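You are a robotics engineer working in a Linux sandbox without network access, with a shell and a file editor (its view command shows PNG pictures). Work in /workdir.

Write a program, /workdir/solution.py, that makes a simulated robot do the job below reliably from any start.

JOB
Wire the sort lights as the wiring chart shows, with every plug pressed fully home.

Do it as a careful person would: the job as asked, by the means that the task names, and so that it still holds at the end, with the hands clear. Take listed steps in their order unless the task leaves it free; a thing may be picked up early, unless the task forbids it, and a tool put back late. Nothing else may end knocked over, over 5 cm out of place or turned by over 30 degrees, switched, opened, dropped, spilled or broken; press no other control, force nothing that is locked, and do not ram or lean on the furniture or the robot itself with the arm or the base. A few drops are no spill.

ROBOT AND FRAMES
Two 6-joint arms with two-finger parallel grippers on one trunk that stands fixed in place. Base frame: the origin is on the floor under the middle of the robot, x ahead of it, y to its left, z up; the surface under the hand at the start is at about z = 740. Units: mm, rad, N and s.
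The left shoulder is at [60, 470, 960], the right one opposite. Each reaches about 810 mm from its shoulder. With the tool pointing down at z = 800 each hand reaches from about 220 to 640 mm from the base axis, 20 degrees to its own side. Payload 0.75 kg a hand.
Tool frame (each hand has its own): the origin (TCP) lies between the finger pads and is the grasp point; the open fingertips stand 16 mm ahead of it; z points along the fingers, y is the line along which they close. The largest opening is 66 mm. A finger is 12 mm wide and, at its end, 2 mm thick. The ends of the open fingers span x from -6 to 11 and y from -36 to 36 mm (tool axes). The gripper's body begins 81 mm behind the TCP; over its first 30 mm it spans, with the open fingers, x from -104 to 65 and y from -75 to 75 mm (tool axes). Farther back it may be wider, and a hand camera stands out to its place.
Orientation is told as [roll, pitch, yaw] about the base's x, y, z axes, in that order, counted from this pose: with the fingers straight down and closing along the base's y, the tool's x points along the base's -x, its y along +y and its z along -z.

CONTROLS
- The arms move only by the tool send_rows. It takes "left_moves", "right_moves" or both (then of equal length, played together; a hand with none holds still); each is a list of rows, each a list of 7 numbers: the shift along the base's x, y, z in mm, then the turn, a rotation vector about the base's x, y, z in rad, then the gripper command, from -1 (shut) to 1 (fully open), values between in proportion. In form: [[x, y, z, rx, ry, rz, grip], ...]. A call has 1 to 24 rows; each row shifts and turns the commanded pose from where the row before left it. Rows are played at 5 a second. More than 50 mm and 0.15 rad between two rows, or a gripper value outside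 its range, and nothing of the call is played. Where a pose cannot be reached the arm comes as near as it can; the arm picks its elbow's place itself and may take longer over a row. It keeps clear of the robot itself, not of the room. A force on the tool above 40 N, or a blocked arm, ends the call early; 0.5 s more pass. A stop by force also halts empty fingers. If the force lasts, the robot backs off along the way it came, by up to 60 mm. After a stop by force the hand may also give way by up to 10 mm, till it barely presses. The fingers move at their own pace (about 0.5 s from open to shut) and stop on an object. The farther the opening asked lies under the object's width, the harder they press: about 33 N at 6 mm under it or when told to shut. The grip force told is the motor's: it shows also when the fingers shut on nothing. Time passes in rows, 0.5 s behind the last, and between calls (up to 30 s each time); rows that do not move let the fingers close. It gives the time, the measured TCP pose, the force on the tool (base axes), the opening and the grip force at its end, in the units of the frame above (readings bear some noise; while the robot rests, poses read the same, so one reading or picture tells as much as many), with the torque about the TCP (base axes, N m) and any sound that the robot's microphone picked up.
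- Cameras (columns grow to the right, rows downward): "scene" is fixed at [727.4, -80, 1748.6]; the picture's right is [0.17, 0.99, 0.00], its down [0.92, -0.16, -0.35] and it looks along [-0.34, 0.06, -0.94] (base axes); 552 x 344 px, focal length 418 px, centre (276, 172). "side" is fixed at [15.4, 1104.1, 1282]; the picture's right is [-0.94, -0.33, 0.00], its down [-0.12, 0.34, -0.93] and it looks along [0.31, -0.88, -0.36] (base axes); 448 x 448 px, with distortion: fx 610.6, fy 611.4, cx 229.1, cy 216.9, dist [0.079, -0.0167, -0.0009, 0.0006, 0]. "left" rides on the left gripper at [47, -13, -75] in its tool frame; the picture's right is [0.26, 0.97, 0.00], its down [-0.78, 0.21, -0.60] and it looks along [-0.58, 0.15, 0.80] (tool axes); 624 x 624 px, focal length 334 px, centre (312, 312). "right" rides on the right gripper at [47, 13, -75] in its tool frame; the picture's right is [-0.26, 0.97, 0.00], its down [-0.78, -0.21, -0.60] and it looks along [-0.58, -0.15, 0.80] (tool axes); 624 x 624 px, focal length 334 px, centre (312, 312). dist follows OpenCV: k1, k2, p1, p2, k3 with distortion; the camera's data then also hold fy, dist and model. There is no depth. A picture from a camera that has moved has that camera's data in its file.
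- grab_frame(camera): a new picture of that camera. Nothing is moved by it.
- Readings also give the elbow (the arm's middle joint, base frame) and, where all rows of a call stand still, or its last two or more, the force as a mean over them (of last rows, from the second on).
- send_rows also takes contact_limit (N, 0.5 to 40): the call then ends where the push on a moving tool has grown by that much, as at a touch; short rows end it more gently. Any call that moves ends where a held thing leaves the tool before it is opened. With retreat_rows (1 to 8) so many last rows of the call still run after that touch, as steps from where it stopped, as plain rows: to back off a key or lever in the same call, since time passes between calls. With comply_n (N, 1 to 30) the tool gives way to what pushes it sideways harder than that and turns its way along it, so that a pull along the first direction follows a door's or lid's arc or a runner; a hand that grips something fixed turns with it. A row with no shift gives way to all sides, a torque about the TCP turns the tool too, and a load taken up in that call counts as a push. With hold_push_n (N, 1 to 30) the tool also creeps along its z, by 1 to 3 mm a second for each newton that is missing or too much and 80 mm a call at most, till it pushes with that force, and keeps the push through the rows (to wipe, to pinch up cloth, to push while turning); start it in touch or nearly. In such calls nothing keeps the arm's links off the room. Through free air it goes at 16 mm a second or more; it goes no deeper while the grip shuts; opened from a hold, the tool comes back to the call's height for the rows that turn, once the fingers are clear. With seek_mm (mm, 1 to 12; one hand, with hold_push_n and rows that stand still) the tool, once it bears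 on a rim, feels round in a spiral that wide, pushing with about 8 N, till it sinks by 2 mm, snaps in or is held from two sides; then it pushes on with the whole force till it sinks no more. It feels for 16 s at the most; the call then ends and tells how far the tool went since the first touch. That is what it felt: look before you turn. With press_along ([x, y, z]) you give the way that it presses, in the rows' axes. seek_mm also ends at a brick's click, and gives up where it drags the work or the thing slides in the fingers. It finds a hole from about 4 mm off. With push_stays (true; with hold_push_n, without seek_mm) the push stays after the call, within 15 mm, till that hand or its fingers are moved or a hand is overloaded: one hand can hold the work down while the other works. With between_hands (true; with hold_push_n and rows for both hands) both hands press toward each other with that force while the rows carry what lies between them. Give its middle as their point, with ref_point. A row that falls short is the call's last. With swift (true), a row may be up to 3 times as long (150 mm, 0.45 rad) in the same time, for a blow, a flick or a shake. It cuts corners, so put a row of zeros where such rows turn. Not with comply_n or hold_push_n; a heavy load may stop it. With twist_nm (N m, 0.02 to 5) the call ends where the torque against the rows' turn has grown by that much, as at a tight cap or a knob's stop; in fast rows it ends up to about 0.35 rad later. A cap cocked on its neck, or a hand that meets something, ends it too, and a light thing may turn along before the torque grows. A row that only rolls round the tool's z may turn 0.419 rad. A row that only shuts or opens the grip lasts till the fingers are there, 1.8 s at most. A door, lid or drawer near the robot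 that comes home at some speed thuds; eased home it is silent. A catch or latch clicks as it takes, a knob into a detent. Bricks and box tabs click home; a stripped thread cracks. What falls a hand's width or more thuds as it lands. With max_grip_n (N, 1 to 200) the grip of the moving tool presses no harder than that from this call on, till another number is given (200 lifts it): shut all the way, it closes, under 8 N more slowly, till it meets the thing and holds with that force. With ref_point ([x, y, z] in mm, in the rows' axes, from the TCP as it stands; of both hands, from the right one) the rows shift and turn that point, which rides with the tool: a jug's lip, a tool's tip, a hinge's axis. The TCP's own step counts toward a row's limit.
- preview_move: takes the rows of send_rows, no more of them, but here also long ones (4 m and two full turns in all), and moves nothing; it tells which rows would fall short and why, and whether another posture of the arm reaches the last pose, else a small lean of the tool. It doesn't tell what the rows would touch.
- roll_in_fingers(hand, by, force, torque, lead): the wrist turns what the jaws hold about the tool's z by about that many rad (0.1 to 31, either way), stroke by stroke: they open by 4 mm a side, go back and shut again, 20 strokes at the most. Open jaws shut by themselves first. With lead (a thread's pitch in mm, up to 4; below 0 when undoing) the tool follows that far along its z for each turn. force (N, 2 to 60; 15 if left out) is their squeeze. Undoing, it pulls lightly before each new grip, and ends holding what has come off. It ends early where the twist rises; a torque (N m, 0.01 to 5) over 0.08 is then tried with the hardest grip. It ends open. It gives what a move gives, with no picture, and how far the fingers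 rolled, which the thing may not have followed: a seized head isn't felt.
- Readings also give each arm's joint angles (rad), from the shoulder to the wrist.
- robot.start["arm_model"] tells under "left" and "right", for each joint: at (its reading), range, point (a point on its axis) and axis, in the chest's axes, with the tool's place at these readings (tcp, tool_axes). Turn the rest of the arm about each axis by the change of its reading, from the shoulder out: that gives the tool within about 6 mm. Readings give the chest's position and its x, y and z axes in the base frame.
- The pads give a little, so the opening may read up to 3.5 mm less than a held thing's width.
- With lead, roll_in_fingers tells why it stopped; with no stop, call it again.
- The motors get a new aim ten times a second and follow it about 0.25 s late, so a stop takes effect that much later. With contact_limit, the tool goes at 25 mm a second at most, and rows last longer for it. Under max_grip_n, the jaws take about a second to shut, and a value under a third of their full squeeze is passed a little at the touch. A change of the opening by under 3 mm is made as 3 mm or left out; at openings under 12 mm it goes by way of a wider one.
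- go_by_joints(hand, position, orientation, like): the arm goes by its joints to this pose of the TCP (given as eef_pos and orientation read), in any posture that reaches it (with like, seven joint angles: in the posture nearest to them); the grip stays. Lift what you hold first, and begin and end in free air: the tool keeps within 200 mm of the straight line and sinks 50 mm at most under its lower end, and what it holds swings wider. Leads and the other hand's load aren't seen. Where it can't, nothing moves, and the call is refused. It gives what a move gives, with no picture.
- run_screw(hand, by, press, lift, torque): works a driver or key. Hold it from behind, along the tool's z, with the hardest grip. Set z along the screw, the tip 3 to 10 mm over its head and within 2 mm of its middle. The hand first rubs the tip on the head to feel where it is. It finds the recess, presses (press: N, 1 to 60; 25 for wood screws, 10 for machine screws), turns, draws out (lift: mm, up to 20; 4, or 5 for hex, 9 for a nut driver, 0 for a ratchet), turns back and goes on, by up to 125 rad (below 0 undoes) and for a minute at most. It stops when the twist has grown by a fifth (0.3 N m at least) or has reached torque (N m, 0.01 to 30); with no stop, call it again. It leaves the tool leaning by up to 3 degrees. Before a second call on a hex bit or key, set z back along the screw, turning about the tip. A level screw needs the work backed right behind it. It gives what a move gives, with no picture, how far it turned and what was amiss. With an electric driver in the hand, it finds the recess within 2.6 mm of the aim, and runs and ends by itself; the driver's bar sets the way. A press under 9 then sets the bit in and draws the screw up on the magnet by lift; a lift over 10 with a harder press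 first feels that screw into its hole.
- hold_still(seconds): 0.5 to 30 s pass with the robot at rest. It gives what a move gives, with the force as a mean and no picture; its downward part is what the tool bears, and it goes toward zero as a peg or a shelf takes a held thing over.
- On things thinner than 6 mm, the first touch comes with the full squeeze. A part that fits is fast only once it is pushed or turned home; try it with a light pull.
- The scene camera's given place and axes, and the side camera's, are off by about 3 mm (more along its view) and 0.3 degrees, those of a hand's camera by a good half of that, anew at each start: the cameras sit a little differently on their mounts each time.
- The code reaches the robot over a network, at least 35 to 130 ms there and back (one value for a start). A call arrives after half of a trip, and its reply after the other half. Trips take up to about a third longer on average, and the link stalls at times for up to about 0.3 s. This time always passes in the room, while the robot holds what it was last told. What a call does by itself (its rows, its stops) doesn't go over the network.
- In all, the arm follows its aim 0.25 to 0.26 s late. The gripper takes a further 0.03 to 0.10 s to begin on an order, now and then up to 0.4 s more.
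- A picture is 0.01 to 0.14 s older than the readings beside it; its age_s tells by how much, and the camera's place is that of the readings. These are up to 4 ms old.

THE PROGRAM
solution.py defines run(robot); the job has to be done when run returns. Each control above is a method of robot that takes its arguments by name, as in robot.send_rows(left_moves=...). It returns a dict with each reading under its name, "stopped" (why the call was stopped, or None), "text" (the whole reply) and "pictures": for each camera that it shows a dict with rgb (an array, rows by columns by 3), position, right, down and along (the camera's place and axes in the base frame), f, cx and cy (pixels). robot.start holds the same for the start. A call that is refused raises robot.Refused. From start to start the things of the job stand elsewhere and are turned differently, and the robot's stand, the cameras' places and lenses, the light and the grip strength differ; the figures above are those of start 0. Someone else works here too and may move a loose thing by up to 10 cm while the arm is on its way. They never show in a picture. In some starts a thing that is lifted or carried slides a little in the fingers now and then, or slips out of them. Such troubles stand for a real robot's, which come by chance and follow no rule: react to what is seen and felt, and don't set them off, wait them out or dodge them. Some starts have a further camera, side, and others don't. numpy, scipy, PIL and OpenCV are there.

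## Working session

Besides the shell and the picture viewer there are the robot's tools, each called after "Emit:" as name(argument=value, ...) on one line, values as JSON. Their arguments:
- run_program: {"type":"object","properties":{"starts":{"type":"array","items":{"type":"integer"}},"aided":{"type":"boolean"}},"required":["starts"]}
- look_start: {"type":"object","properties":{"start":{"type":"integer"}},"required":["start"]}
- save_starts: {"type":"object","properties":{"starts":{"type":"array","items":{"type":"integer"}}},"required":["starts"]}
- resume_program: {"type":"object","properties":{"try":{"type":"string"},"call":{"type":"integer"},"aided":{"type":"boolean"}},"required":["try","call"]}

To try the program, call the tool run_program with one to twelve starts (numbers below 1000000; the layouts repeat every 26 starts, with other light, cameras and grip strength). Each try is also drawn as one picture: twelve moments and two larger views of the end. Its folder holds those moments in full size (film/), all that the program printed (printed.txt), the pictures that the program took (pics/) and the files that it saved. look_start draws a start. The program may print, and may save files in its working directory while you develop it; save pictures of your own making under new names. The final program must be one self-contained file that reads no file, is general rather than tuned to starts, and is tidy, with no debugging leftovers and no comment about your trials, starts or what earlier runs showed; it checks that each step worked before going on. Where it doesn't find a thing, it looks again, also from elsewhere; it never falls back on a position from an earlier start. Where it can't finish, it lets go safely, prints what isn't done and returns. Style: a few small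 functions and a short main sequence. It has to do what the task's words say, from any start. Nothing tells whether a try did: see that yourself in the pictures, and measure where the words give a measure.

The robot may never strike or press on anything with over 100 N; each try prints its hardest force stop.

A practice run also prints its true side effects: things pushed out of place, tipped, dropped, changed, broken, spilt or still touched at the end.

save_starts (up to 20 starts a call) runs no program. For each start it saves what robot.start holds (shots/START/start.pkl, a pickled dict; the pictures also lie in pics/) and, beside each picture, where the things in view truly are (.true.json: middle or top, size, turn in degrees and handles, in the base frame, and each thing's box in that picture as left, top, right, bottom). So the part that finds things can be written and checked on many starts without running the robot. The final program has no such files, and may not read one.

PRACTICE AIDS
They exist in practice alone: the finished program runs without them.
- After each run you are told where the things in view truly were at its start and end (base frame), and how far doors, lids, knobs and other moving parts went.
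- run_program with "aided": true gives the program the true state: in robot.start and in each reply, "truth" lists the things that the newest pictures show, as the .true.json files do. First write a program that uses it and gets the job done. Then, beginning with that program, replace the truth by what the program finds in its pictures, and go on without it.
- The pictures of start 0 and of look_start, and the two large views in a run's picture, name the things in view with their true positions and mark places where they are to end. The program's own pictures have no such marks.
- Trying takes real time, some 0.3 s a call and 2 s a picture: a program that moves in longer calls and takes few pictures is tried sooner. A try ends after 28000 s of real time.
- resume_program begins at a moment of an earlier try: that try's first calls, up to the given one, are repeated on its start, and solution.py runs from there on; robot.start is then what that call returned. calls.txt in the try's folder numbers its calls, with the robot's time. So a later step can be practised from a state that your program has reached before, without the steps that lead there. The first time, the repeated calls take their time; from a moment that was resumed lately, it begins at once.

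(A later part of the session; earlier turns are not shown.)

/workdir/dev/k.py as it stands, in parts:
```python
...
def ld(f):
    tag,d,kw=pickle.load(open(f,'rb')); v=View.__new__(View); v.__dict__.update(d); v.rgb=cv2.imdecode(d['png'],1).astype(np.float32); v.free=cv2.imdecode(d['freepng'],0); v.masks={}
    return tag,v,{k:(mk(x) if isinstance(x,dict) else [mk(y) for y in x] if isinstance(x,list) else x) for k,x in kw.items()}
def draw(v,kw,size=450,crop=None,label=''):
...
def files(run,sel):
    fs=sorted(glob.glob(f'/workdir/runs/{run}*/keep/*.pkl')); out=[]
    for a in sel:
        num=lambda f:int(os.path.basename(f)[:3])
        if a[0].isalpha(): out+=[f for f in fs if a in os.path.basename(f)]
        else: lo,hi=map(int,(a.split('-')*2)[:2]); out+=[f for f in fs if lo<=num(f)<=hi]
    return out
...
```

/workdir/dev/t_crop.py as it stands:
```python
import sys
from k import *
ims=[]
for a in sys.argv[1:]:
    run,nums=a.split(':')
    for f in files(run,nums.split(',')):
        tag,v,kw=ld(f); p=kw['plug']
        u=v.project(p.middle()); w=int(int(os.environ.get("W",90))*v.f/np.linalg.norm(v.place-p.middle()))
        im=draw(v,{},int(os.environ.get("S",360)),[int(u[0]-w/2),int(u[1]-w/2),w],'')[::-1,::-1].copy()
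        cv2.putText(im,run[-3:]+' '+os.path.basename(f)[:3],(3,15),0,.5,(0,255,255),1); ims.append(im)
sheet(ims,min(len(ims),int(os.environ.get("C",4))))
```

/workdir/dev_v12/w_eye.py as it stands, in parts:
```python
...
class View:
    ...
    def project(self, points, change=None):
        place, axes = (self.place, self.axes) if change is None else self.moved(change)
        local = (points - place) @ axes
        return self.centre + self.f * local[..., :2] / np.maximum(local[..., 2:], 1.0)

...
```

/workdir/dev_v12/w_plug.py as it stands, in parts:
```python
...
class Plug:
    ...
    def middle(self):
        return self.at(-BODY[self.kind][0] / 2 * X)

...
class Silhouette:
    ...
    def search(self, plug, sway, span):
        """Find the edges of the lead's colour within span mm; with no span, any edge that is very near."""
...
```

```bash
cd /workdir/dev && sed -n 120,321p w_arm.py
```

```text
        self.robot, self.side, self.sign = robot, side, -1 if side == 'left' else 1
        self.offsets, self.shift = np.zeros(6), np.zeros(3)
        self.grip, self.aim, self.snapped, self.hindered = 1.0, None, False, False
        self.take(robot.start)

    def take(self, reply):
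        """Note the readings of a reply, and whether a plug was heard to snap in."""
        self.reply = reply
        self.q = np.delete(reply[self.side + '_joint angles'], 2)
        self.opening, self.force = reply[self.side + '_opening'], np.linalg.norm(reply[self.side + '_force'])
        sounds = [line for line in reply.get('text', '').split('\n') if line.startswith('heard')]
        [LOG('HEARD', line) for line in sounds]  # DEV
        self.snapped |= any('snap' in sound or 'click' in sound for sound in sounds)

    def hindrance(self, why):
        """Note that the arm was kept from its aim, and give the trouble to raise."""
        self.aim, self.hindered = None, True
        return Trouble(why)

    def forward(self, q):
        p, R, J = forward(self.sign, q + self.offsets)
        return p + self.shift, R, J

    def pose(self):
        p, R, _ = self.forward(self.q)
        return p + self.reply[self.side + '_eef_pos'] - forward(self.sign, self.q)[0], R

    def distance_to(self, q):
        return np.linalg.norm(self.pose()[0] - self.forward(q)[0])

    def postures(self, p, R):
        found = [q - self.offsets for q in inverse(self.sign, p - self.shift, R)]
        return [q for q in found if np.all((q > LIMITS[0] + 0.04) & (q < LIMITS[1] - 0.04))]

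    def solve(self, p, R, near):
        return min(self.postures(p, R), key=lambda q: np.abs(q - near).sum(), default=None)

    def straight(self, q, p, R, step=25.0):
        """Postures along a straight line from posture q to a pose; None if the wrist would have to flip."""
        a, A, _ = self.forward(q)
        shift, turn, path = p - a, turn_of(R @ A.T), [q]
        count = int(max(np.linalg.norm(shift) / step, np.linalg.norm(turn) / 0.1)) + 1
        for t in np.arange(1, count + 1) / count:
            path.append(self.solve(a + t * shift, rot(t * turn) @ A, path[-1]))
            if path[-1] is None or np.abs(path[-1] - path[-2]).max() > 0.6:
                return None
        return path[1:]

    def swing(self, q, goal, hump=0.0):
        """Postures that turn the wrist's joints evenly while the tool goes straight, or over a hump, to the goal."""
        a, b, path = self.forward(q)[0], self.forward(goal)[0], []
        count = int(max(np.linalg.norm(b - a) / 28, np.abs(goal - q).max() / 0.13)) + 1
        for t in np.arange(1, count + 1) / count:
            between, wanted = q + t * (goal - q), a + t * (b - a) + hump * np.sin(np.pi * t) * Z
            for _ in range(3):
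                p, _, J = self.forward(between)
                between[:3] += np.linalg.solve(J[:3, :3].T @ J[:3, :3] + 3000 * np.eye(3), J[:3, :3].T @ (wanted - p))
                between[2] = max(between[2], min(0.8, q[2], goal[2]), 0.5)
            path.append(between)
        return path[:-1] + [goal]

    def jump(self, q):
        """Go to a posture by the joints; False if the robot refuses."""
        aim = q + np.where(q > self.q, LEAD_HIGH, LEAD_LOW)
        p, R, _ = forward(self.sign, aim)
        try:
            self.take(self.robot.go_by_joints(hand=self.side, position=p.tolist(), like=np.insert(aim, 2, 0).tolist(),
                                              orientation=Rotation.from_matrix(R @ DOWN).as_euler('xyz').tolist()))
        except self.robot.Refused:
            LOG('REFUSED', self.side, self.q, q, self.forward(q)[0], __import__('sys').exc_info()[1])  # DEV
            return False
        LOG('jump', self.side, self.forward(q)[0], q, self.q - q, self.reply['time_s'])  # DEV
        if self.reply['stopped']:
            raise self.hindrance(self.reply['stopped'])
        self.aim = aim
        return True

    def bend_elbow(self):
        """An elbow that was drawn straight may lock: raise the arm, stretch it, and fold it on the way down."""
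        for _ in range(3):
            if self.q[2] > 0.25:
                return
            for lift, bend in ((0.2, 1.0), (0.5, 0.35), (0.7, 0.5), (0.4, 1.2)):
                with contextlib.suppress(Trouble):
                    self.jump(np.array([self.q[0], lift, bend, 0, 1.2, self.q[5]]))

    def send(self, rows, **options):
        moves = {self.side + '_moves': [[*map(float, row), self.grip] for row in rows]}
        try:
            self.take(self.robot.send_rows(**moves, **options))
        except self.robot.Refused as refusal:
            self.aim = None
            raise Trouble(str(refusal)) from refusal
        if self.reply['stopped']:
            raise self.hindrance(self.reply['stopped'])

    def play(self, aims):
        """Send the rows that lead the joints' aim through these angles."""
        poses, rows = [forward(self.sign, q) for q in [self.aim, *aims]], []
        for (a, A, _), (b, B, _) in zip(poses, poses[1:]):
            row = np.r_[b - a, turn_of(B @ A.T)]
            parts = int(max(np.linalg.norm(row[:3]) / 49, np.linalg.norm(row[3:]) / 0.148)) + 1
            rows += [row / parts] * parts
        for i in range(0, len(rows), 24):
            self.send(rows[i:i + 24])
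        self.aim = aims[-1]

    def guess_aim(self):
        if self.aim is None:
            self.aim = self.q + (LEAD_LOW + LEAD_HIGH) / 2

    def follow(self, path):
        """Go through these postures by rows; the aim is forgotten if the arm ends far from the last."""
        self.guess_aim()
        aims, lead = [], np.clip(self.aim - self.q, LEAD_LOW, LEAD_HIGH)
        for a, b in zip([self.q, *path], path):
            lead = np.where(b - a > 2e-4, LEAD_HIGH, np.where(b - a < -2e-4, LEAD_LOW, lead))
            aims.append(b + lead)
        self.play(aims)
        if self.distance_to(path[-1]) > 11:
            self.aim = None
        LOG('follow', self.side, len(path), self.forward(path[-1])[0], path[-1], self.q - path[-1], self.reply['time_s'])  # DEV

    def travel(self, path):
        """Go along a path in free air; by the joints, piece by piece, where the wrist is nearly straight."""
        bends = np.array([self.q, *path])[:, 4]
        if self.aim is not None and (bends.min() > 0.25 or bends.max() < -0.25):
            self.follow(path)
        else:
            for piece in np.array_split(np.array(path), len(path) // 7 + 1):
                if not self.jump(piece[-1]):
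                    self.follow(piece)
        if self.aim is None or np.abs(self.q - path[-1]).max() > 0.25:
            self.jump(path[-1])
        if self.distance_to(path[-1]) > 30:
            raise self.hindrance('the arm has not arrived')

    def line(self, p, R, step=20.0):
        """Go straight to a pose, in rows of about this length."""
        path = self.straight(self.q, p, R, step)
        if path is None:
            raise Trouble('the hand has no straight way')
        if self.aim is not None or not self.jump(path[-1]):
            self.follow(path)
        if self.aim is None:
            raise self.hindrance('the arm has not arrived')

    def back_off(self, back, up):
        """Draw the hand upward and, as far as its reach allows, back along its fingers, whatever it was last told."""
        p, R = self.pose()
        shifts = [up * Z - share * back * R[:, 2] for share in (1, 0.6, 0.3, 0)]
        shift = next((shift for shift in shifts if any(q[2] > 0.5 for q in self.postures(p + shift, R))), shifts[-1])
        self.aim = None
        self.send([np.r_[shift, 0 * Z] / 3] * 3)

    def creep(self, p, R):
        """Go slowly toward a pose, but not against a resistance; tells whether the way was free."""
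        a, A = self.pose()
        self.aim = None
        try:
            self.send([np.r_[p - a, turn_of(R @ A.T)] / 24] * 24, contact_limit=22)
        except Trouble:
            LOG('  creep stopped', p, self.pose()[0], self.reply[self.side + '_force'], self.reply['stopped'])  # DEV
            return False
        LOG('  creep', p, self.pose()[0], self.q, self.reply[self.side + '_force'], self.reply['time_s'])  # DEV
        return True

    def set_opening(self, opening):
        self.grip = float(np.clip(opening / 33 - 1, -1, 1))
        self.send([np.zeros(6)])

    def nudge(self, point, goal, R):
        """One small correction that brings a point (in tool axes) to the goal; it stirs only joints that need it."""
        a, A = self.pose()
        J, weight = self.forward(self.q)[2], np.array([1, 1, 0.5, 60, 60, 60])
        J[:3] += np.cross(J[3:].T, A @ point).T
        J, error = J * weight[:, None], np.r_[goal - a - A @ point, turn_of(R @ A.T)] * weight
        need, lead = np.linalg.solve(J.T @ J + 300 * np.eye(6), J.T @ error), self.aim - self.q
        lead = np.where(need > 0, np.clip(lead, LEAD_HIGH - 0.002, LEAD_HIGH + 0.012),
                        np.clip(lead, LEAD_LOW - 0.012, LEAD_LOW + 0.002))
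        stirred = np.abs(need) > [0.0007, 0.002, 0.002, 0.003, 0.002, 0.004]
        self.play([np.where(stirred, self.q + need + lead, self.aim + 0.5 * need)])

    def settle(self, point, goal, R, within, tries=8):
        """Correct till a point (in tool axes) is this near to the goal, seen from above."""
        for _ in range(tries):
            a, A = self.pose()
            error = a + A @ point - goal
            LOG('  settle', error)  # DEV
            if np.linalg.norm(error[:2]) < within and error[2] < 1.5:
                return
            self.nudge(point, goal + np.clip(error[2], -2, 0) * Z, R)

    def push(self, point, force, aside=0 * X):
        """Bear down, or pull up, with this force at a point (in tool axes), and lean aside with that one."""
        self.guess_aim()
        _, R, J = self.forward(self.q)
        way, load = np.linalg.lstsq(J, np.r_[-Z, 0 * Z], rcond=1e-4)[0] * np.sign(force), aside - force * Z
        lead = (LEAD_LOW + LEAD_HIGH) / 2 + (LEAD_HIGH - LEAD_LOW) / 2 * np.tanh(way / 5e-4)
        aim = self.q + lead + J.T @ np.r_[load, np.cross(R @ point, load)] / 1000 / STIFFNESS
        self.play([(self.aim + aim) / 2, aim])
```

```bash
cd /workdir/dev && grep -n "KEEP\|CARRY\|SEATED\|standing\|HEARD" ../runs/058_start245/log.txt | grep -B12 -A1 "SEATED CONTROLLER DC" | cut -c1-140; echo; grep -n "KEEP\|CARRY\|SEATED\|standing\|HEARD" ../runs/058_start253/log.txt | grep -B16 -A1 "SEATED CONTROLLER DATA" | cut -c1-140; cat k.py; cat w_cell.py
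```

```text
863:standing SCANNER DATA 0.51 0.98 [-0.13 -0.97 -0.90] [0.32 -0.66 -0.15]
864:SEATED SCANNER DATA 731.50
870:KEEP 74 look
880:KEEP 75 near
889:CARRY CONTROLLER DC 0 [265.7 411.9 740.0] 
896:KEEP 76 dbg
907:KEEP 77 held
924:KEEP 78 stand
925:standing CONTROLLER DC 0.54 1.00 [-0.04 -0.76 3.26] [0.18 -0.76 1.64]
937:HEARD heard: snap
943:KEEP 79 stand
944:standing CONTROLLER DC 0.57 1.00 [-0.47 0.22 0.95] [4.73 -0.15 2.32]
945:SEATED CONTROLLER DC 805.00
951:KEEP 80 look

856:CARRY CONTROLLER DATA 0 [321.3 84.0 740.0] 
861:KEEP 76 dbg
870:KEEP 77 held
885:KEEP 78 stand
886:standing CONTROLLER DATA 0.36 0.09 [-0.07 -1.02 4.08] [0.054 -0.023 0.182]
891:KEEP 79 look
896:KEEP 80 look
905:KEEP 81 near
914:CARRY CONTROLLER DATA 0 [321.3 294.1 740.0] 
919:KEEP 82 dbg
927:KEEP 83 held
949:KEEP 84 stand
950:standing CONTROLLER DATA 0.66 0.97 [-0.08 -0.35 3.82] [-0.17 0.74 0.07]
963:HEARD heard: snap
969:KEEP 85 stand
970:standing CONTROLLER DATA 0.49 1.00 [0.72 0.13 -0.78] [0.31 2.46 3.28]
971:SEATED CONTROLLER DATA 834.00
975:KEEP 86 look
import os; os.environ.setdefault('OFFLINE','1')
from w_job import *; import glob,sys,pickle
from plot import sheet
def mk(d): p=Plug(d['kind'],d['place'],d['axes'],d['score']); p.ground=d.get('ground',740.); return p
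def ld(f):
    tag,d,kw=pickle.load(open(f,'rb')); v=View.__new__(View); v.__dict__.update(d); v.rgb=cv2.imdecode(d['png'],1).astype(np.float32); v.free=cv2.imdecode(d['freepng'],0); v.masks={}
    return tag,v,{k:(mk(x) if isinstance(x,dict) else [mk(y) for y in x] if isinstance(x,list) else x) for k,x in kw.items()}
def draw(v,kw,size=450,crop=None,label=''):
    im=(255*(v.rgb[:,:,::-1]/255)**.7).astype(np.uint8); x0,y0,w=crop or (0,0,624); k=size/w
    im=cv2.warpAffine(im,np.array([[k,0,-x0*k],[0,k,-y0*k]]),(size,size),flags=cv2.INTER_CUBIC) if crop else cv2.resize(im[y0:y0+w,x0:x0+w],(size,size),interpolation=cv2.INTER_AREA)
    T=lambda u:tuple(int(round(a)) for a in (u-[x0,y0])*k)
    for p in kw.get('plugs',[]):
        a,b=v.project(np.array([p.middle(),p.tip()])); cv2.arrowedLine(im,T(a),T(b),(255,255,0),1,tipLength=.3); cv2.putText(im,'%s%.0f'%(p.kind[0],p.score*100),T(b+[3,12]),0,.45,(0,255,255),1)
    for p in kw.get('plugs',[]):
        for u in trace_cord(v,p): cv2.circle(im,T(u),1,(255,0,0),-1)
    for key,c in (('before',(255,0,255)),('plug',(0,255,0))):
        if key in kw:
            p=kw[key]; P,n,r,m=outline(v,p); P=p.at(P)
            for u in v.project(P)+n*(r*v.f/np.linalg.norm(P-v.place,axis=1))[:,None]: cv2.circle(im,T(u),1,c,-1)
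    cv2.putText(im,label,(3,15),0,.5,(0,255,255),1); return im
def files(run,sel):
    fs=sorted(glob.glob(f'/workdir/runs/{run}*/keep/*.pkl')); out=[]
    for a in sel:
        num=lambda f:int(os.path.basename(f)[:3])
        if a[0].isalpha(): out+=[f for f in fs if a in os.path.basename(f)]
        else: lo,hi=map(int,(a.split('-')*2)[:2]); out+=[f for f in fs if lo<=num(f)<=hi]
    return out
if __name__=='__main__':
    a=sys.argv[1:]; cols,size,crop=4,450,None
    while a[0].startswith('-'):
        k=a.pop(0); v=a.pop(0)
        if k=='-c': cols=int(v)
        if k=='-s': size=int(v)
        if k=='-r': crop=list(map(int,v.split(',')))
    ims=[]
    for f in files(a[0],a[1:]):
        tag,v,kw=ld(f); ims.append(draw(v,kw,size,crop,f.split('/')[-3][:3]+'/'+os.path.basename(f)[:-4]))
    sheet(ims,cols)
from w_plug import *

# ---------------------------------------------------------------------------------------------------------------------
# Moving and looking about the bench

HAND_SLICES = (  # z, and the x and y of points on the hand, in tool axes
    (-10, (-10, 10), (-22, 22)), (-35, (-16, 16), (-32, 32)), (-60, (-22, 22), (-42, 0, 42)),
    (-81, (-32, 32), (-75, -38, 0, 38, 75)), (-111, (-32, 32), (-75, 0, 75)), (-170, (-40, 40), (-40, 40)),
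    (-72, (65,), (-25, 25)), (-100, (65,), (-25, 25)),
    (-81, (-104, -80, -55), (-22, 0, 22)), (-120, (-104, -70), (-22, 22)))
HAND_POINTS = np.array([(x, y, z) for z, xs, ys in HAND_SLICES for x in xs for y in ys], float)
FIXTURES = [  # boxes from the controller's middle socket: bench, units, their lamps, chart
    ((-900, -900, -200), (900, 900, BENCH - TOP)), ((FRONT, -560, -50), (BACK, 266, 0)),
    ((BAND, -560, -50), (BACK, 266, 26)), ((115, -600, -50), (400, 400, 300))]
TRUNK = np.array([(-300, -610, 0), (187, 610, 845)])


def roomy(q):
    """Whether a posture leaves every joint some way to go."""
    return q[1] < 1.13 and 0.6 < q[2] < 2.85 and max(abs(q[3]), abs(q[5])) < 2.9


def strain(q):
    """How poor a posture is: nearly stretched, nearly folded, or with the wrist nearly straight or wound up."""
    stretched, wound = max(ramp(q[1], 1.0, 1.13), ramp(q[2], 0.9, 0.6)), ramp(max(abs(q[3]), abs(q[5])), 2.3, 2.9)
    return 3 * stretched + 3 * ramp(q[2], 2.55, 2.85) + 3 * ramp(abs(q[4]), 0.45, 0.15) + 2 * wound


def detour(arm, a, b):
    """The cost of going between two postures, with the turning that the tool does beyond need."""
    def angle(A, B):
        return np.arccos(np.clip((np.sum(A * B) - 1) / 2, -1, 1))

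    turns = [arm.forward(a + t * (b - a))[1] for t in (0, 0.25, 0.5, 0.75, 1)]
    return 0.2 * np.abs(b - a)[3:].sum() + 1.5 * (sum(map(angle, turns, turns[1:])) - angle(turns[0], turns[-1]))


def route(arm, poses, start=None):
    """Cost and postures of the cheapest way through a list of poses, each with its choices of (place, axes, cost)."""
    def onward(way, q, cost):
        total, path = way
        return total + cost + (detour(arm, path[-1], q) if path else 0), path + [q]

    ways = [(0.0, [] if start is None else [start])]
    for choices in poses:
        options = [(q, cost + 0.5 * strain(q)) for p, R, cost in choices for q in arm.postures(p, R) if roomy(q)]
        ways = [min((onward(way, *option) for way in ways), key=COST) for option in options]
        if not ways:
            return np.inf, []
    return min(ways, key=COST)


def patch(middle, deep, wide):
    """A grid of points round a place."""
    shares = np.linspace(-1, 1, 7)
    return np.array([middle + a * deep * X + b * wide * Y for a in shares for b in shares])


class Cell:
    """The two arms, and what is known of the bench."""

    def __init__(self, robot):
        self.robot = robot
        self.arms = [Arm(robot, 'left'), Arm(robot, 'right')]
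        self.survey = Survey(*locate_row(robot.start['pictures']))
        self.busy = list(self.arms)  # the arms that are not parked
        self.seated = {}  # the sockets that hold a plug, and whether that was heard to snap in
        self.home = set()  # those in which it has been pressed and seen to be home
        self.in_doubt = None  # a socket into which a plug is being put, or was put in vain
        self.loose, self.untouched = [], []  # the plugs on the bench, and those of leads that are not in work
        self.expected = None  # where the loose plug of the lead in work should lie
        self.tried, self.turnovers = [], 0  # the grasps so far, and how often a plug was tipped over
        self.eyes = {arm.side: View(robot.start['pictures'][arm.side], arm.side) for arm in self.arms}  # in tool axes
        for arm in self.arms:
            (p, R), eye = arm.pose(), self.eyes[arm.side]
            eye.bench = bench_colour(eye, self.survey.state[0])
            eye.place, eye.axes = (eye.place - p) @ R, R.T @ eye.axes

    def socket(self, name):
        return self.survey.point(SOCKETS[name] * Y)

    def bench(self, before, y):
        """The place on the bench that lies so far before the line of sockets."""
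        return np.array([self.survey.state[0] - before, y, BENCH])

    def lying(self, kind, before, y, heading):
        """A plug that would lie flat at such a place, with its tip this way (degrees)."""
        return Plug(kind, self.bench(before, y) + 7 * Z, rot(np.radians(heading) * Z))

    def before_row(self, ys):
        """Those of these places across the bench that lie before the row, and not beyond its ends."""
        return [y for y in ys if -545 < y - self.survey.state[1] < 215]

    def picture(self, arm):
        """A new view from this hand; it also refines what is known of the arms' errors."""
        view = View(self.robot.grab_frame(camera=arm.side)['pictures'][arm.side], arm.side, arm.opening)
        view.bench, view.change = self.eyes[arm.side].bench, self.survey.update(view, arm.sign, arm.q, self.seated)
        for each in self.arms:
            each.offsets, each.shift = np.split(self.survey.errors(each.sign)[:9], [6])
        return view

    def clearance(self, p, R, arches=False):
        """How far the hand, its fingertips aside, stays from fixtures, trunk and seated plugs, or their cords too."""
        reach = np.array([45, 20, 130]) if arches else np.array([7, 9, 45])
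        plugs = [(SOCKETS[name] * Y - reach, SOCKETS[name] * Y + reach) for name in self.seated]
        low, high = np.transpose([*FIXTURES, TRUNK - self.survey.state[:3], *plugs], (1, 0, 2))
        points = (p + HAND_POINTS @ R.T - self.survey.state[:3])[:, None]
        outside = np.maximum(low - points, points - high)
        return (np.linalg.norm(np.maximum(outside, 0), axis=2) + np.minimum(outside.max(2), 0)).min()

    def way(self, arm, q, margin, hump=0, arches=False):
        """A path to a posture, with as small a hump as keeps the hand clear."""
        def room(path):
            return min(self.clearance(*arm.forward(each)[:2], arches) for each in path)

        margin = min(margin, room([arm.q, q]) - 3)
        paths = [arm.swing(arm.q, q, hump + more) for more in (0, 40, 90, 160)]
        return next((path for path in paths if room(path) > margin), max(paths, key=room))

    def move(self, arm, q):
        """Bring an empty hand to a posture: straight by the joints where that is clear."""
        room = [self.clearance(*arm.forward(arm.q + t * (q - arm.q))[:2], True) for t in np.linspace(0, 1, 16)]
        if min(room) < min(30, room[0] - 3, room[-1] - 3) or not arm.jump(q):
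            arm.travel(self.way(arm, q, 30, arches=True))

    def park(self, arm):
        place = parking_place(arm.sign)
        options = [q for roll in (0, 180) for q in arm.postures(place, tool_axes(25 * arm.sign, 10, roll))]
        self.move(arm, min(options, key=lambda q: np.abs(q - arm.q).sum()))
        self.busy = [each for each in self.busy if each is not arm]

    def go(self, arm, q):
        """Bring an empty hand to a posture, once the other arm is out of the way."""
        for other in [each for each in self.busy if each is not arm]:
            self.park(other)
        self.busy = [arm]
        self.move(arm, q)

    def viewpoints(self, arm, points, distance, wish):
        """Cost, arm and posture of the ways in which the hand's camera can see these points."""
        mount, eye = self.eyes[arm.side], copy.copy(self.eyes[arm.side])
        for yaw, tilt, roll, low in itertools.product(range(-90, 91, 30), (-15, 5, 25, 45), (0, 180), (-0.12, -0.3)):
            R = tool_axes(yaw, tilt, roll)
            sight = R @ unit(np.array([low, -0.06 * arm.sign, 1]))
            eye.place, eye.axes = points.mean(0) - distance * sight, R @ mount.axes
            p = eye.place - R @ mount.place
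            postures = [q for q in arm.postures(p, R) if roomy(q)]
            if postures and self.clearance(p, R) > 25:
                cost = 14 * (1 - eye.shows(points).mean()) + 4 * np.linalg.norm(sight - unit(wish))
                cost += 5 * ramp(self.clearance(p, R, True), 40, 0) + 1.5 * (arm not in self.busy)
                yield from ((cost + 0.7 * strain(q) + np.abs(q - arm.q).sum() / 4, arm, q) for q in postures)

    def look(self, points, distance, wish, arms):
        """A picture of these points, taken about along the wished direction with the fingers open."""
        options = [option for arm in arms for option in self.viewpoints(arm, points, distance, wish)]
        if not options:
            raise Trouble('there is no place to look from')
        _, arm, q = min(options, key=COST)
        self.go(arm, q)
        if arm.opening < 60:
            arm.set_opening(66)
        return self.picture(arm)

    def look_for_plugs(self, points, distance, wish=-Z, arms=None):
        """The loose plugs on a patch of the bench; they replace what was remembered there."""
        def in_sight(plug):
            return view.shows(plug.middle() + CORNERS * [14, 14, 0]).all() and abs(plug.middle()[1] - ys.mean()) < 220

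        view, row = self.look(points, distance, wish, arms or self.arms), self.survey.state[0]
        xs, ys = np.arange(row - 330, row - 10, 1.5), points[:, 1].mean() + np.arange(-240, 240, 1.5)
        found = [plug for kind in BODY for plug in spot_plugs(view, kind, xs, ys)
                 if in_sight(plug) and 35 < row - plug.middle()[0] < 300]
        self.loose = apart_from([old for old in self.loose if not in_sight(old)], found) + found
        KEEP('look', view, plugs=found)  # DEV
        LOG('look', points.mean(0), view.shows(points).mean(), *[(p.kind[0], *p.middle()[:2].round().astype(int).tolist(), round(describe(p)[0]), round(p.score, 2)) for p in found])  # DEV
        return found

    def calibrate(self):
        """Let each hand see the row from postures that differ much, which brings out the errors of its joints."""
        def cost(option):
            return option[0] - 2.5 * min((np.linalg.norm(option[2] - old) for old in used), default=0)

        for arm in self.arms:
            y = np.clip(-270 * arm.sign, self.socket('D IN')[1], self.socket('SCANNER DATA')[1])
            points, wish, used = patch(self.bench(-10, y) + (TOP - BENCH) * Z, 40, 100), 0.5 * X - Z, []
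            options = [option for distance in (190, 260) for option in self.viewpoints(arm, points, distance, wish)]
            for _ in range(4):
                used.append(min(options, key=cost)[2])
                self.go(arm, used[-1])
                self.picture(arm)

    def sweep(self):
        """Look over the whole bench before the row."""
        for y in np.linspace(220, -460, 5) + self.survey.state[1]:
            self.look_for_plugs(patch(self.bench(135, y), 85, 115), 310, arms=[self.arms[int(y < 0)]])
```

```bash
cd /workdir/dev && W=150 S=400 C=4 python3 t_crop.py 058_start245:77,78,79,96 058_start253:83,84,85,115
```

```text
(no output)
```

View /workdir/dev/a.png

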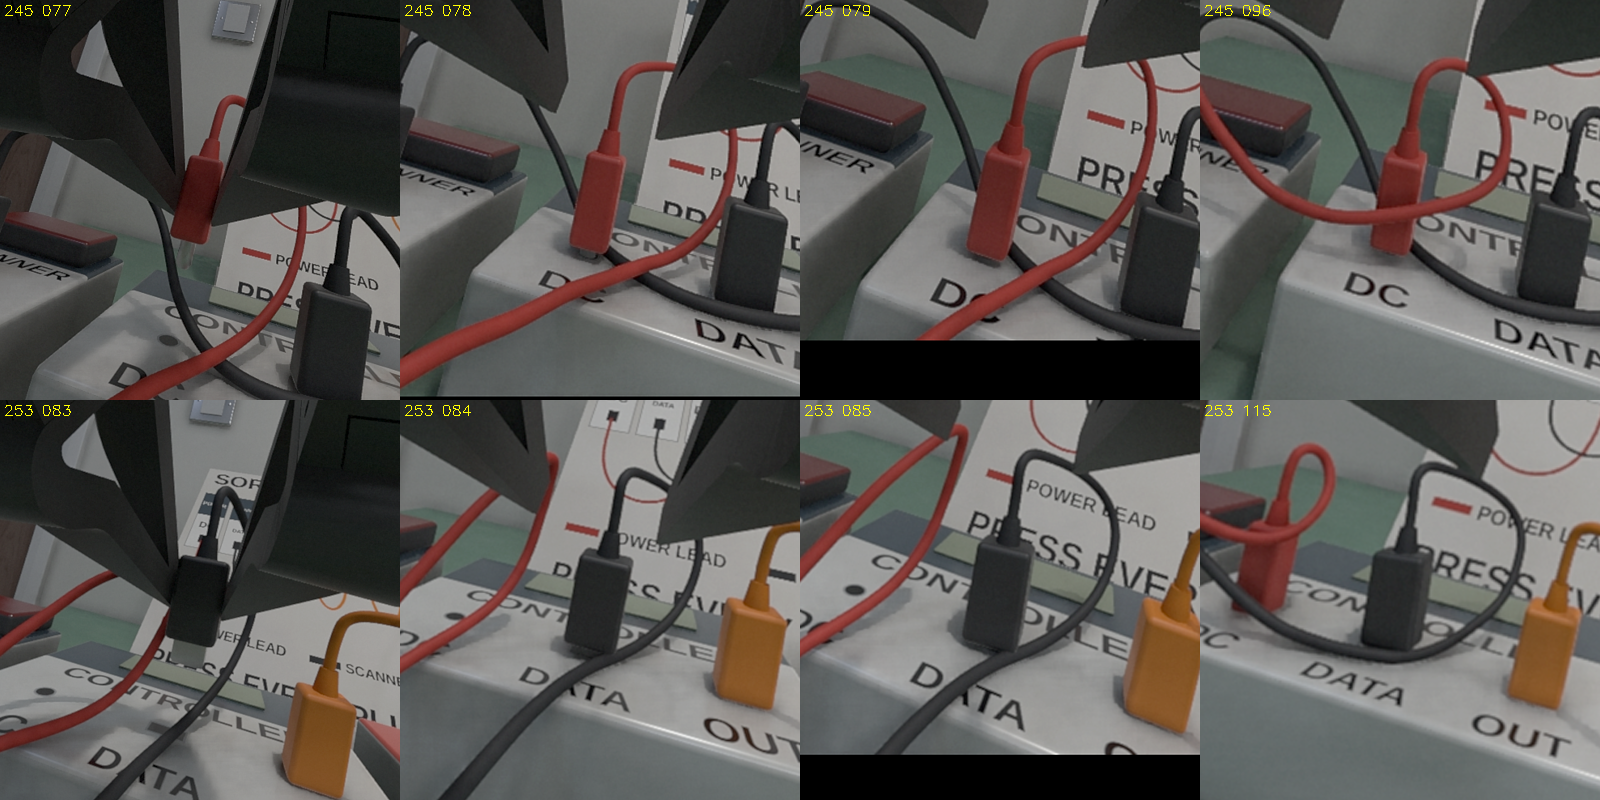

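```bash
cd /workdir/dev && cat > t_ends.py <<'E'
import sys,re
from k import *
ims=[]
for d in sorted(sum([glob.glob(f'/workdir/runs/{r}_*') for r in sys.argv[1:]],[])):
    L=open(d+'/log.txt').read().split('\n')
    order=[l.split()[1][0]+l.split()[2][:2] for l in L if l.startswith('SEATED') and re.search('DATA|DC',l)]
    idx=[i for i,l in enumerate(L) if l.startswith('standing CONTROLLER DC')][-1]
    n=L[idx-1].split()[1]
    f=files(os.path.basename(d),[n])[0]
    tag,v,kw=ld(f); p=kw['plug']
    u=v.project(p.middle()+15*Y+10*Z); w=int(240*v.f/np.linalg.norm(v.place-p.middle()))
    im=draw(v,{},290,[int(u[0]-w/2),int(u[1]-w/2),w],'')[::-1,::-1][30:230].copy()
    cv2.putText(im,d[-3:]+' '+' '.join(order)+' y%.0f'%p.place[1],(3,15),0,.45,(0,255,255),1); ims.append(im)
while len(ims)%6: ims.append(0*ims[0])
cv2.imwrite('a.png',np.vstack([np.hstack(ims[i:i+6]) for i in range(0,len(ims),6)]))
E
python3 t_ends.py 057 058 048
```

```text
(no output)
```

View /workdir/dev/a.png

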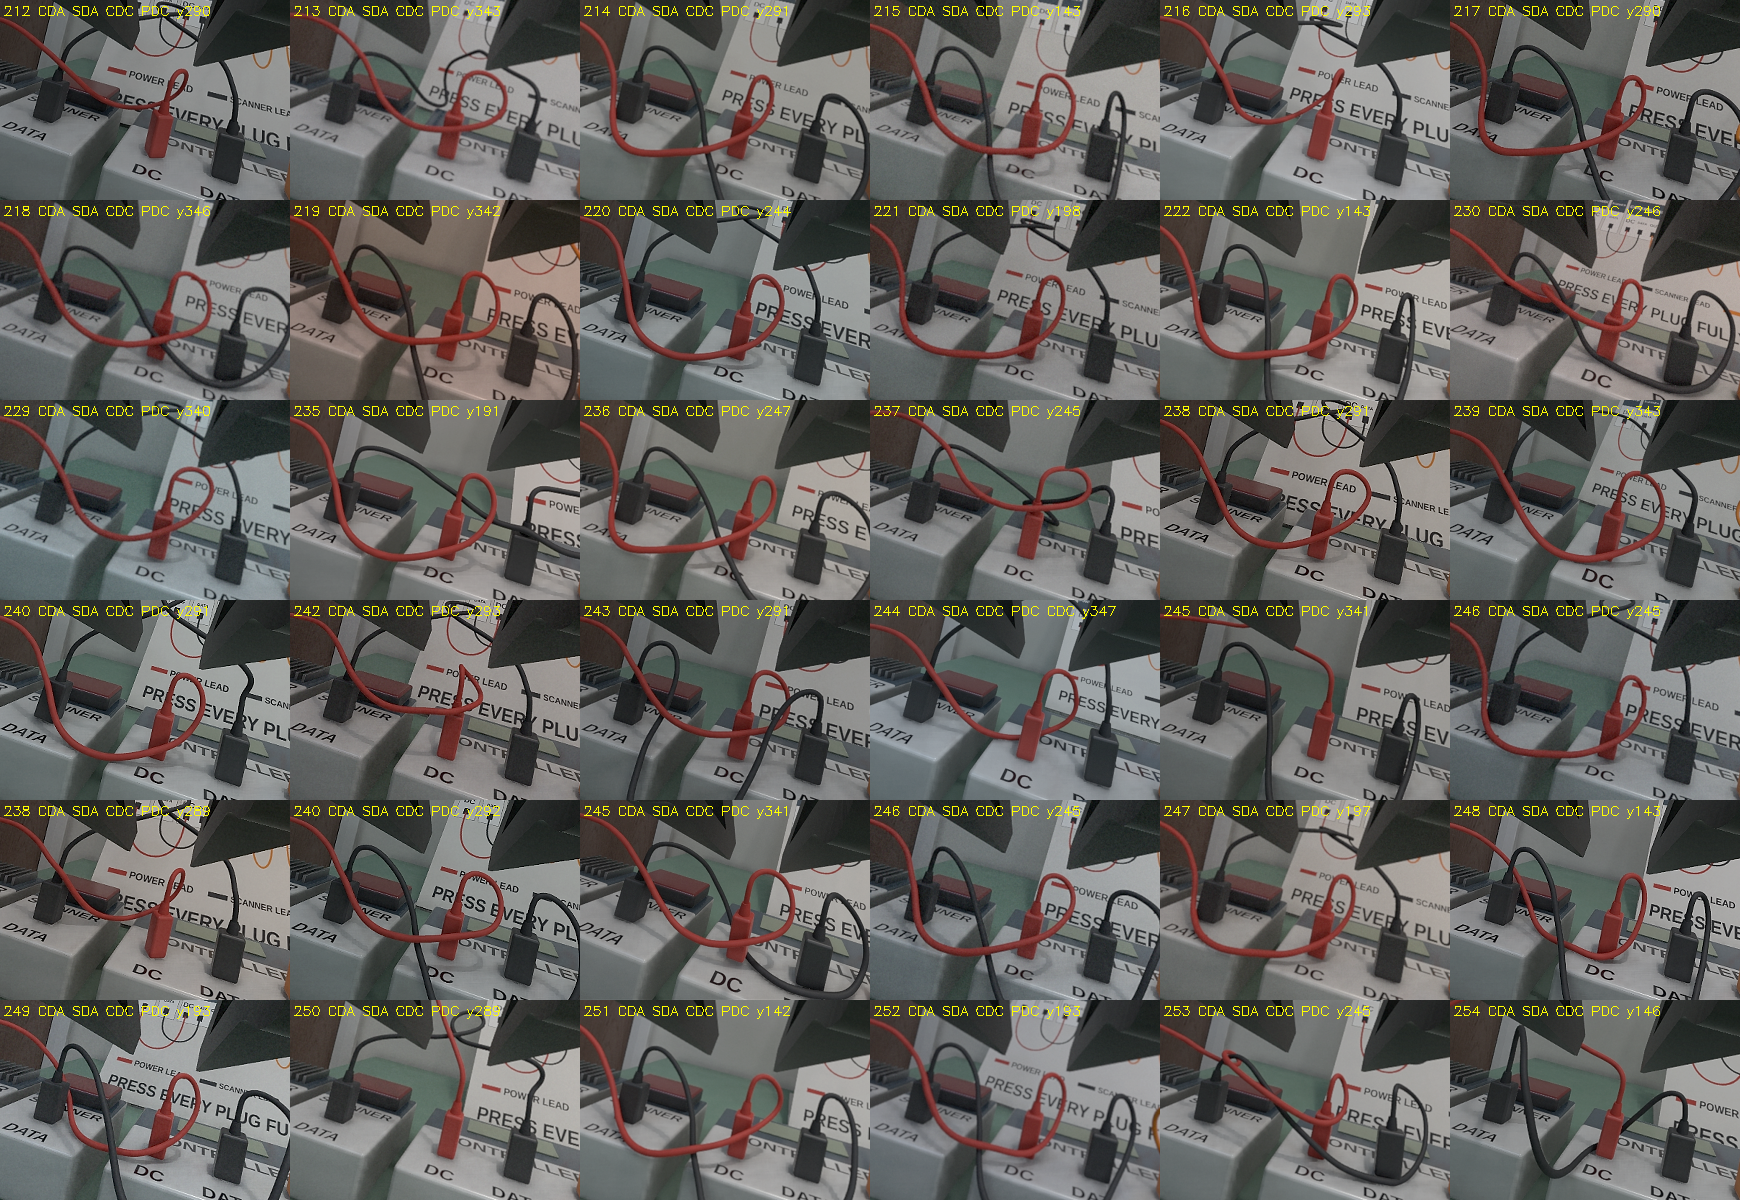

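```bash
cd /workdir/dev && cat > t_first.py <<'E'
import sys,re
from k import *
out=[]; links=[]
for d in sorted(sum([glob.glob(f'/workdir/runs/{r}_*') for r in sys.argv[1:]],[])):
    L=open(d+'/log.txt').read().split('\n')
    for i,l in enumerate(L):
        m=re.match(r'CARRY (\w+ \w+) (-?\d+) \[ *(\S+) +(\S+)',l)
        if not m: continue
        j=next((j for j in range(i,len(L)) if L[j].startswith('standing '+m[1]) or L[j].startswith('TROUBLE')),None)
        if j is None or L[j].startswith('TROUBLE'): continue
        if not re.search('DATA|DC',m[1]): continue
        f=files(os.path.basename(d),[L[j-1].split()[1]])[0]
        tag,v,kw=ld(f); p=kw['plug']; dd=float(m[4])-p.place[1]
        u=v.project(p.middle()); w=int(90*v.f/np.linalg.norm(v.place-p.middle()))
        im=draw(v,{},150,[int(u[0]-w/2),int(u[1]-w/2),w],'')[::-1,::-1].copy()
        cv2.putText(im,d[-3:]+' d%.0f'%dd,(3,12),0,.42,(255,0,0),1); out.append((dd,im))
ims=[im for _,im in sorted(out,key=lambda o:o[0])]
while len(ims)%12: ims.append(0*ims[0])
cv2.imwrite('a.png',np.vstack([np.hstack(ims[i:i+12]) for i in range(0,len(ims),12)]))
E
python3 t_first.py 057 058 048
```

```text
(no output)
```

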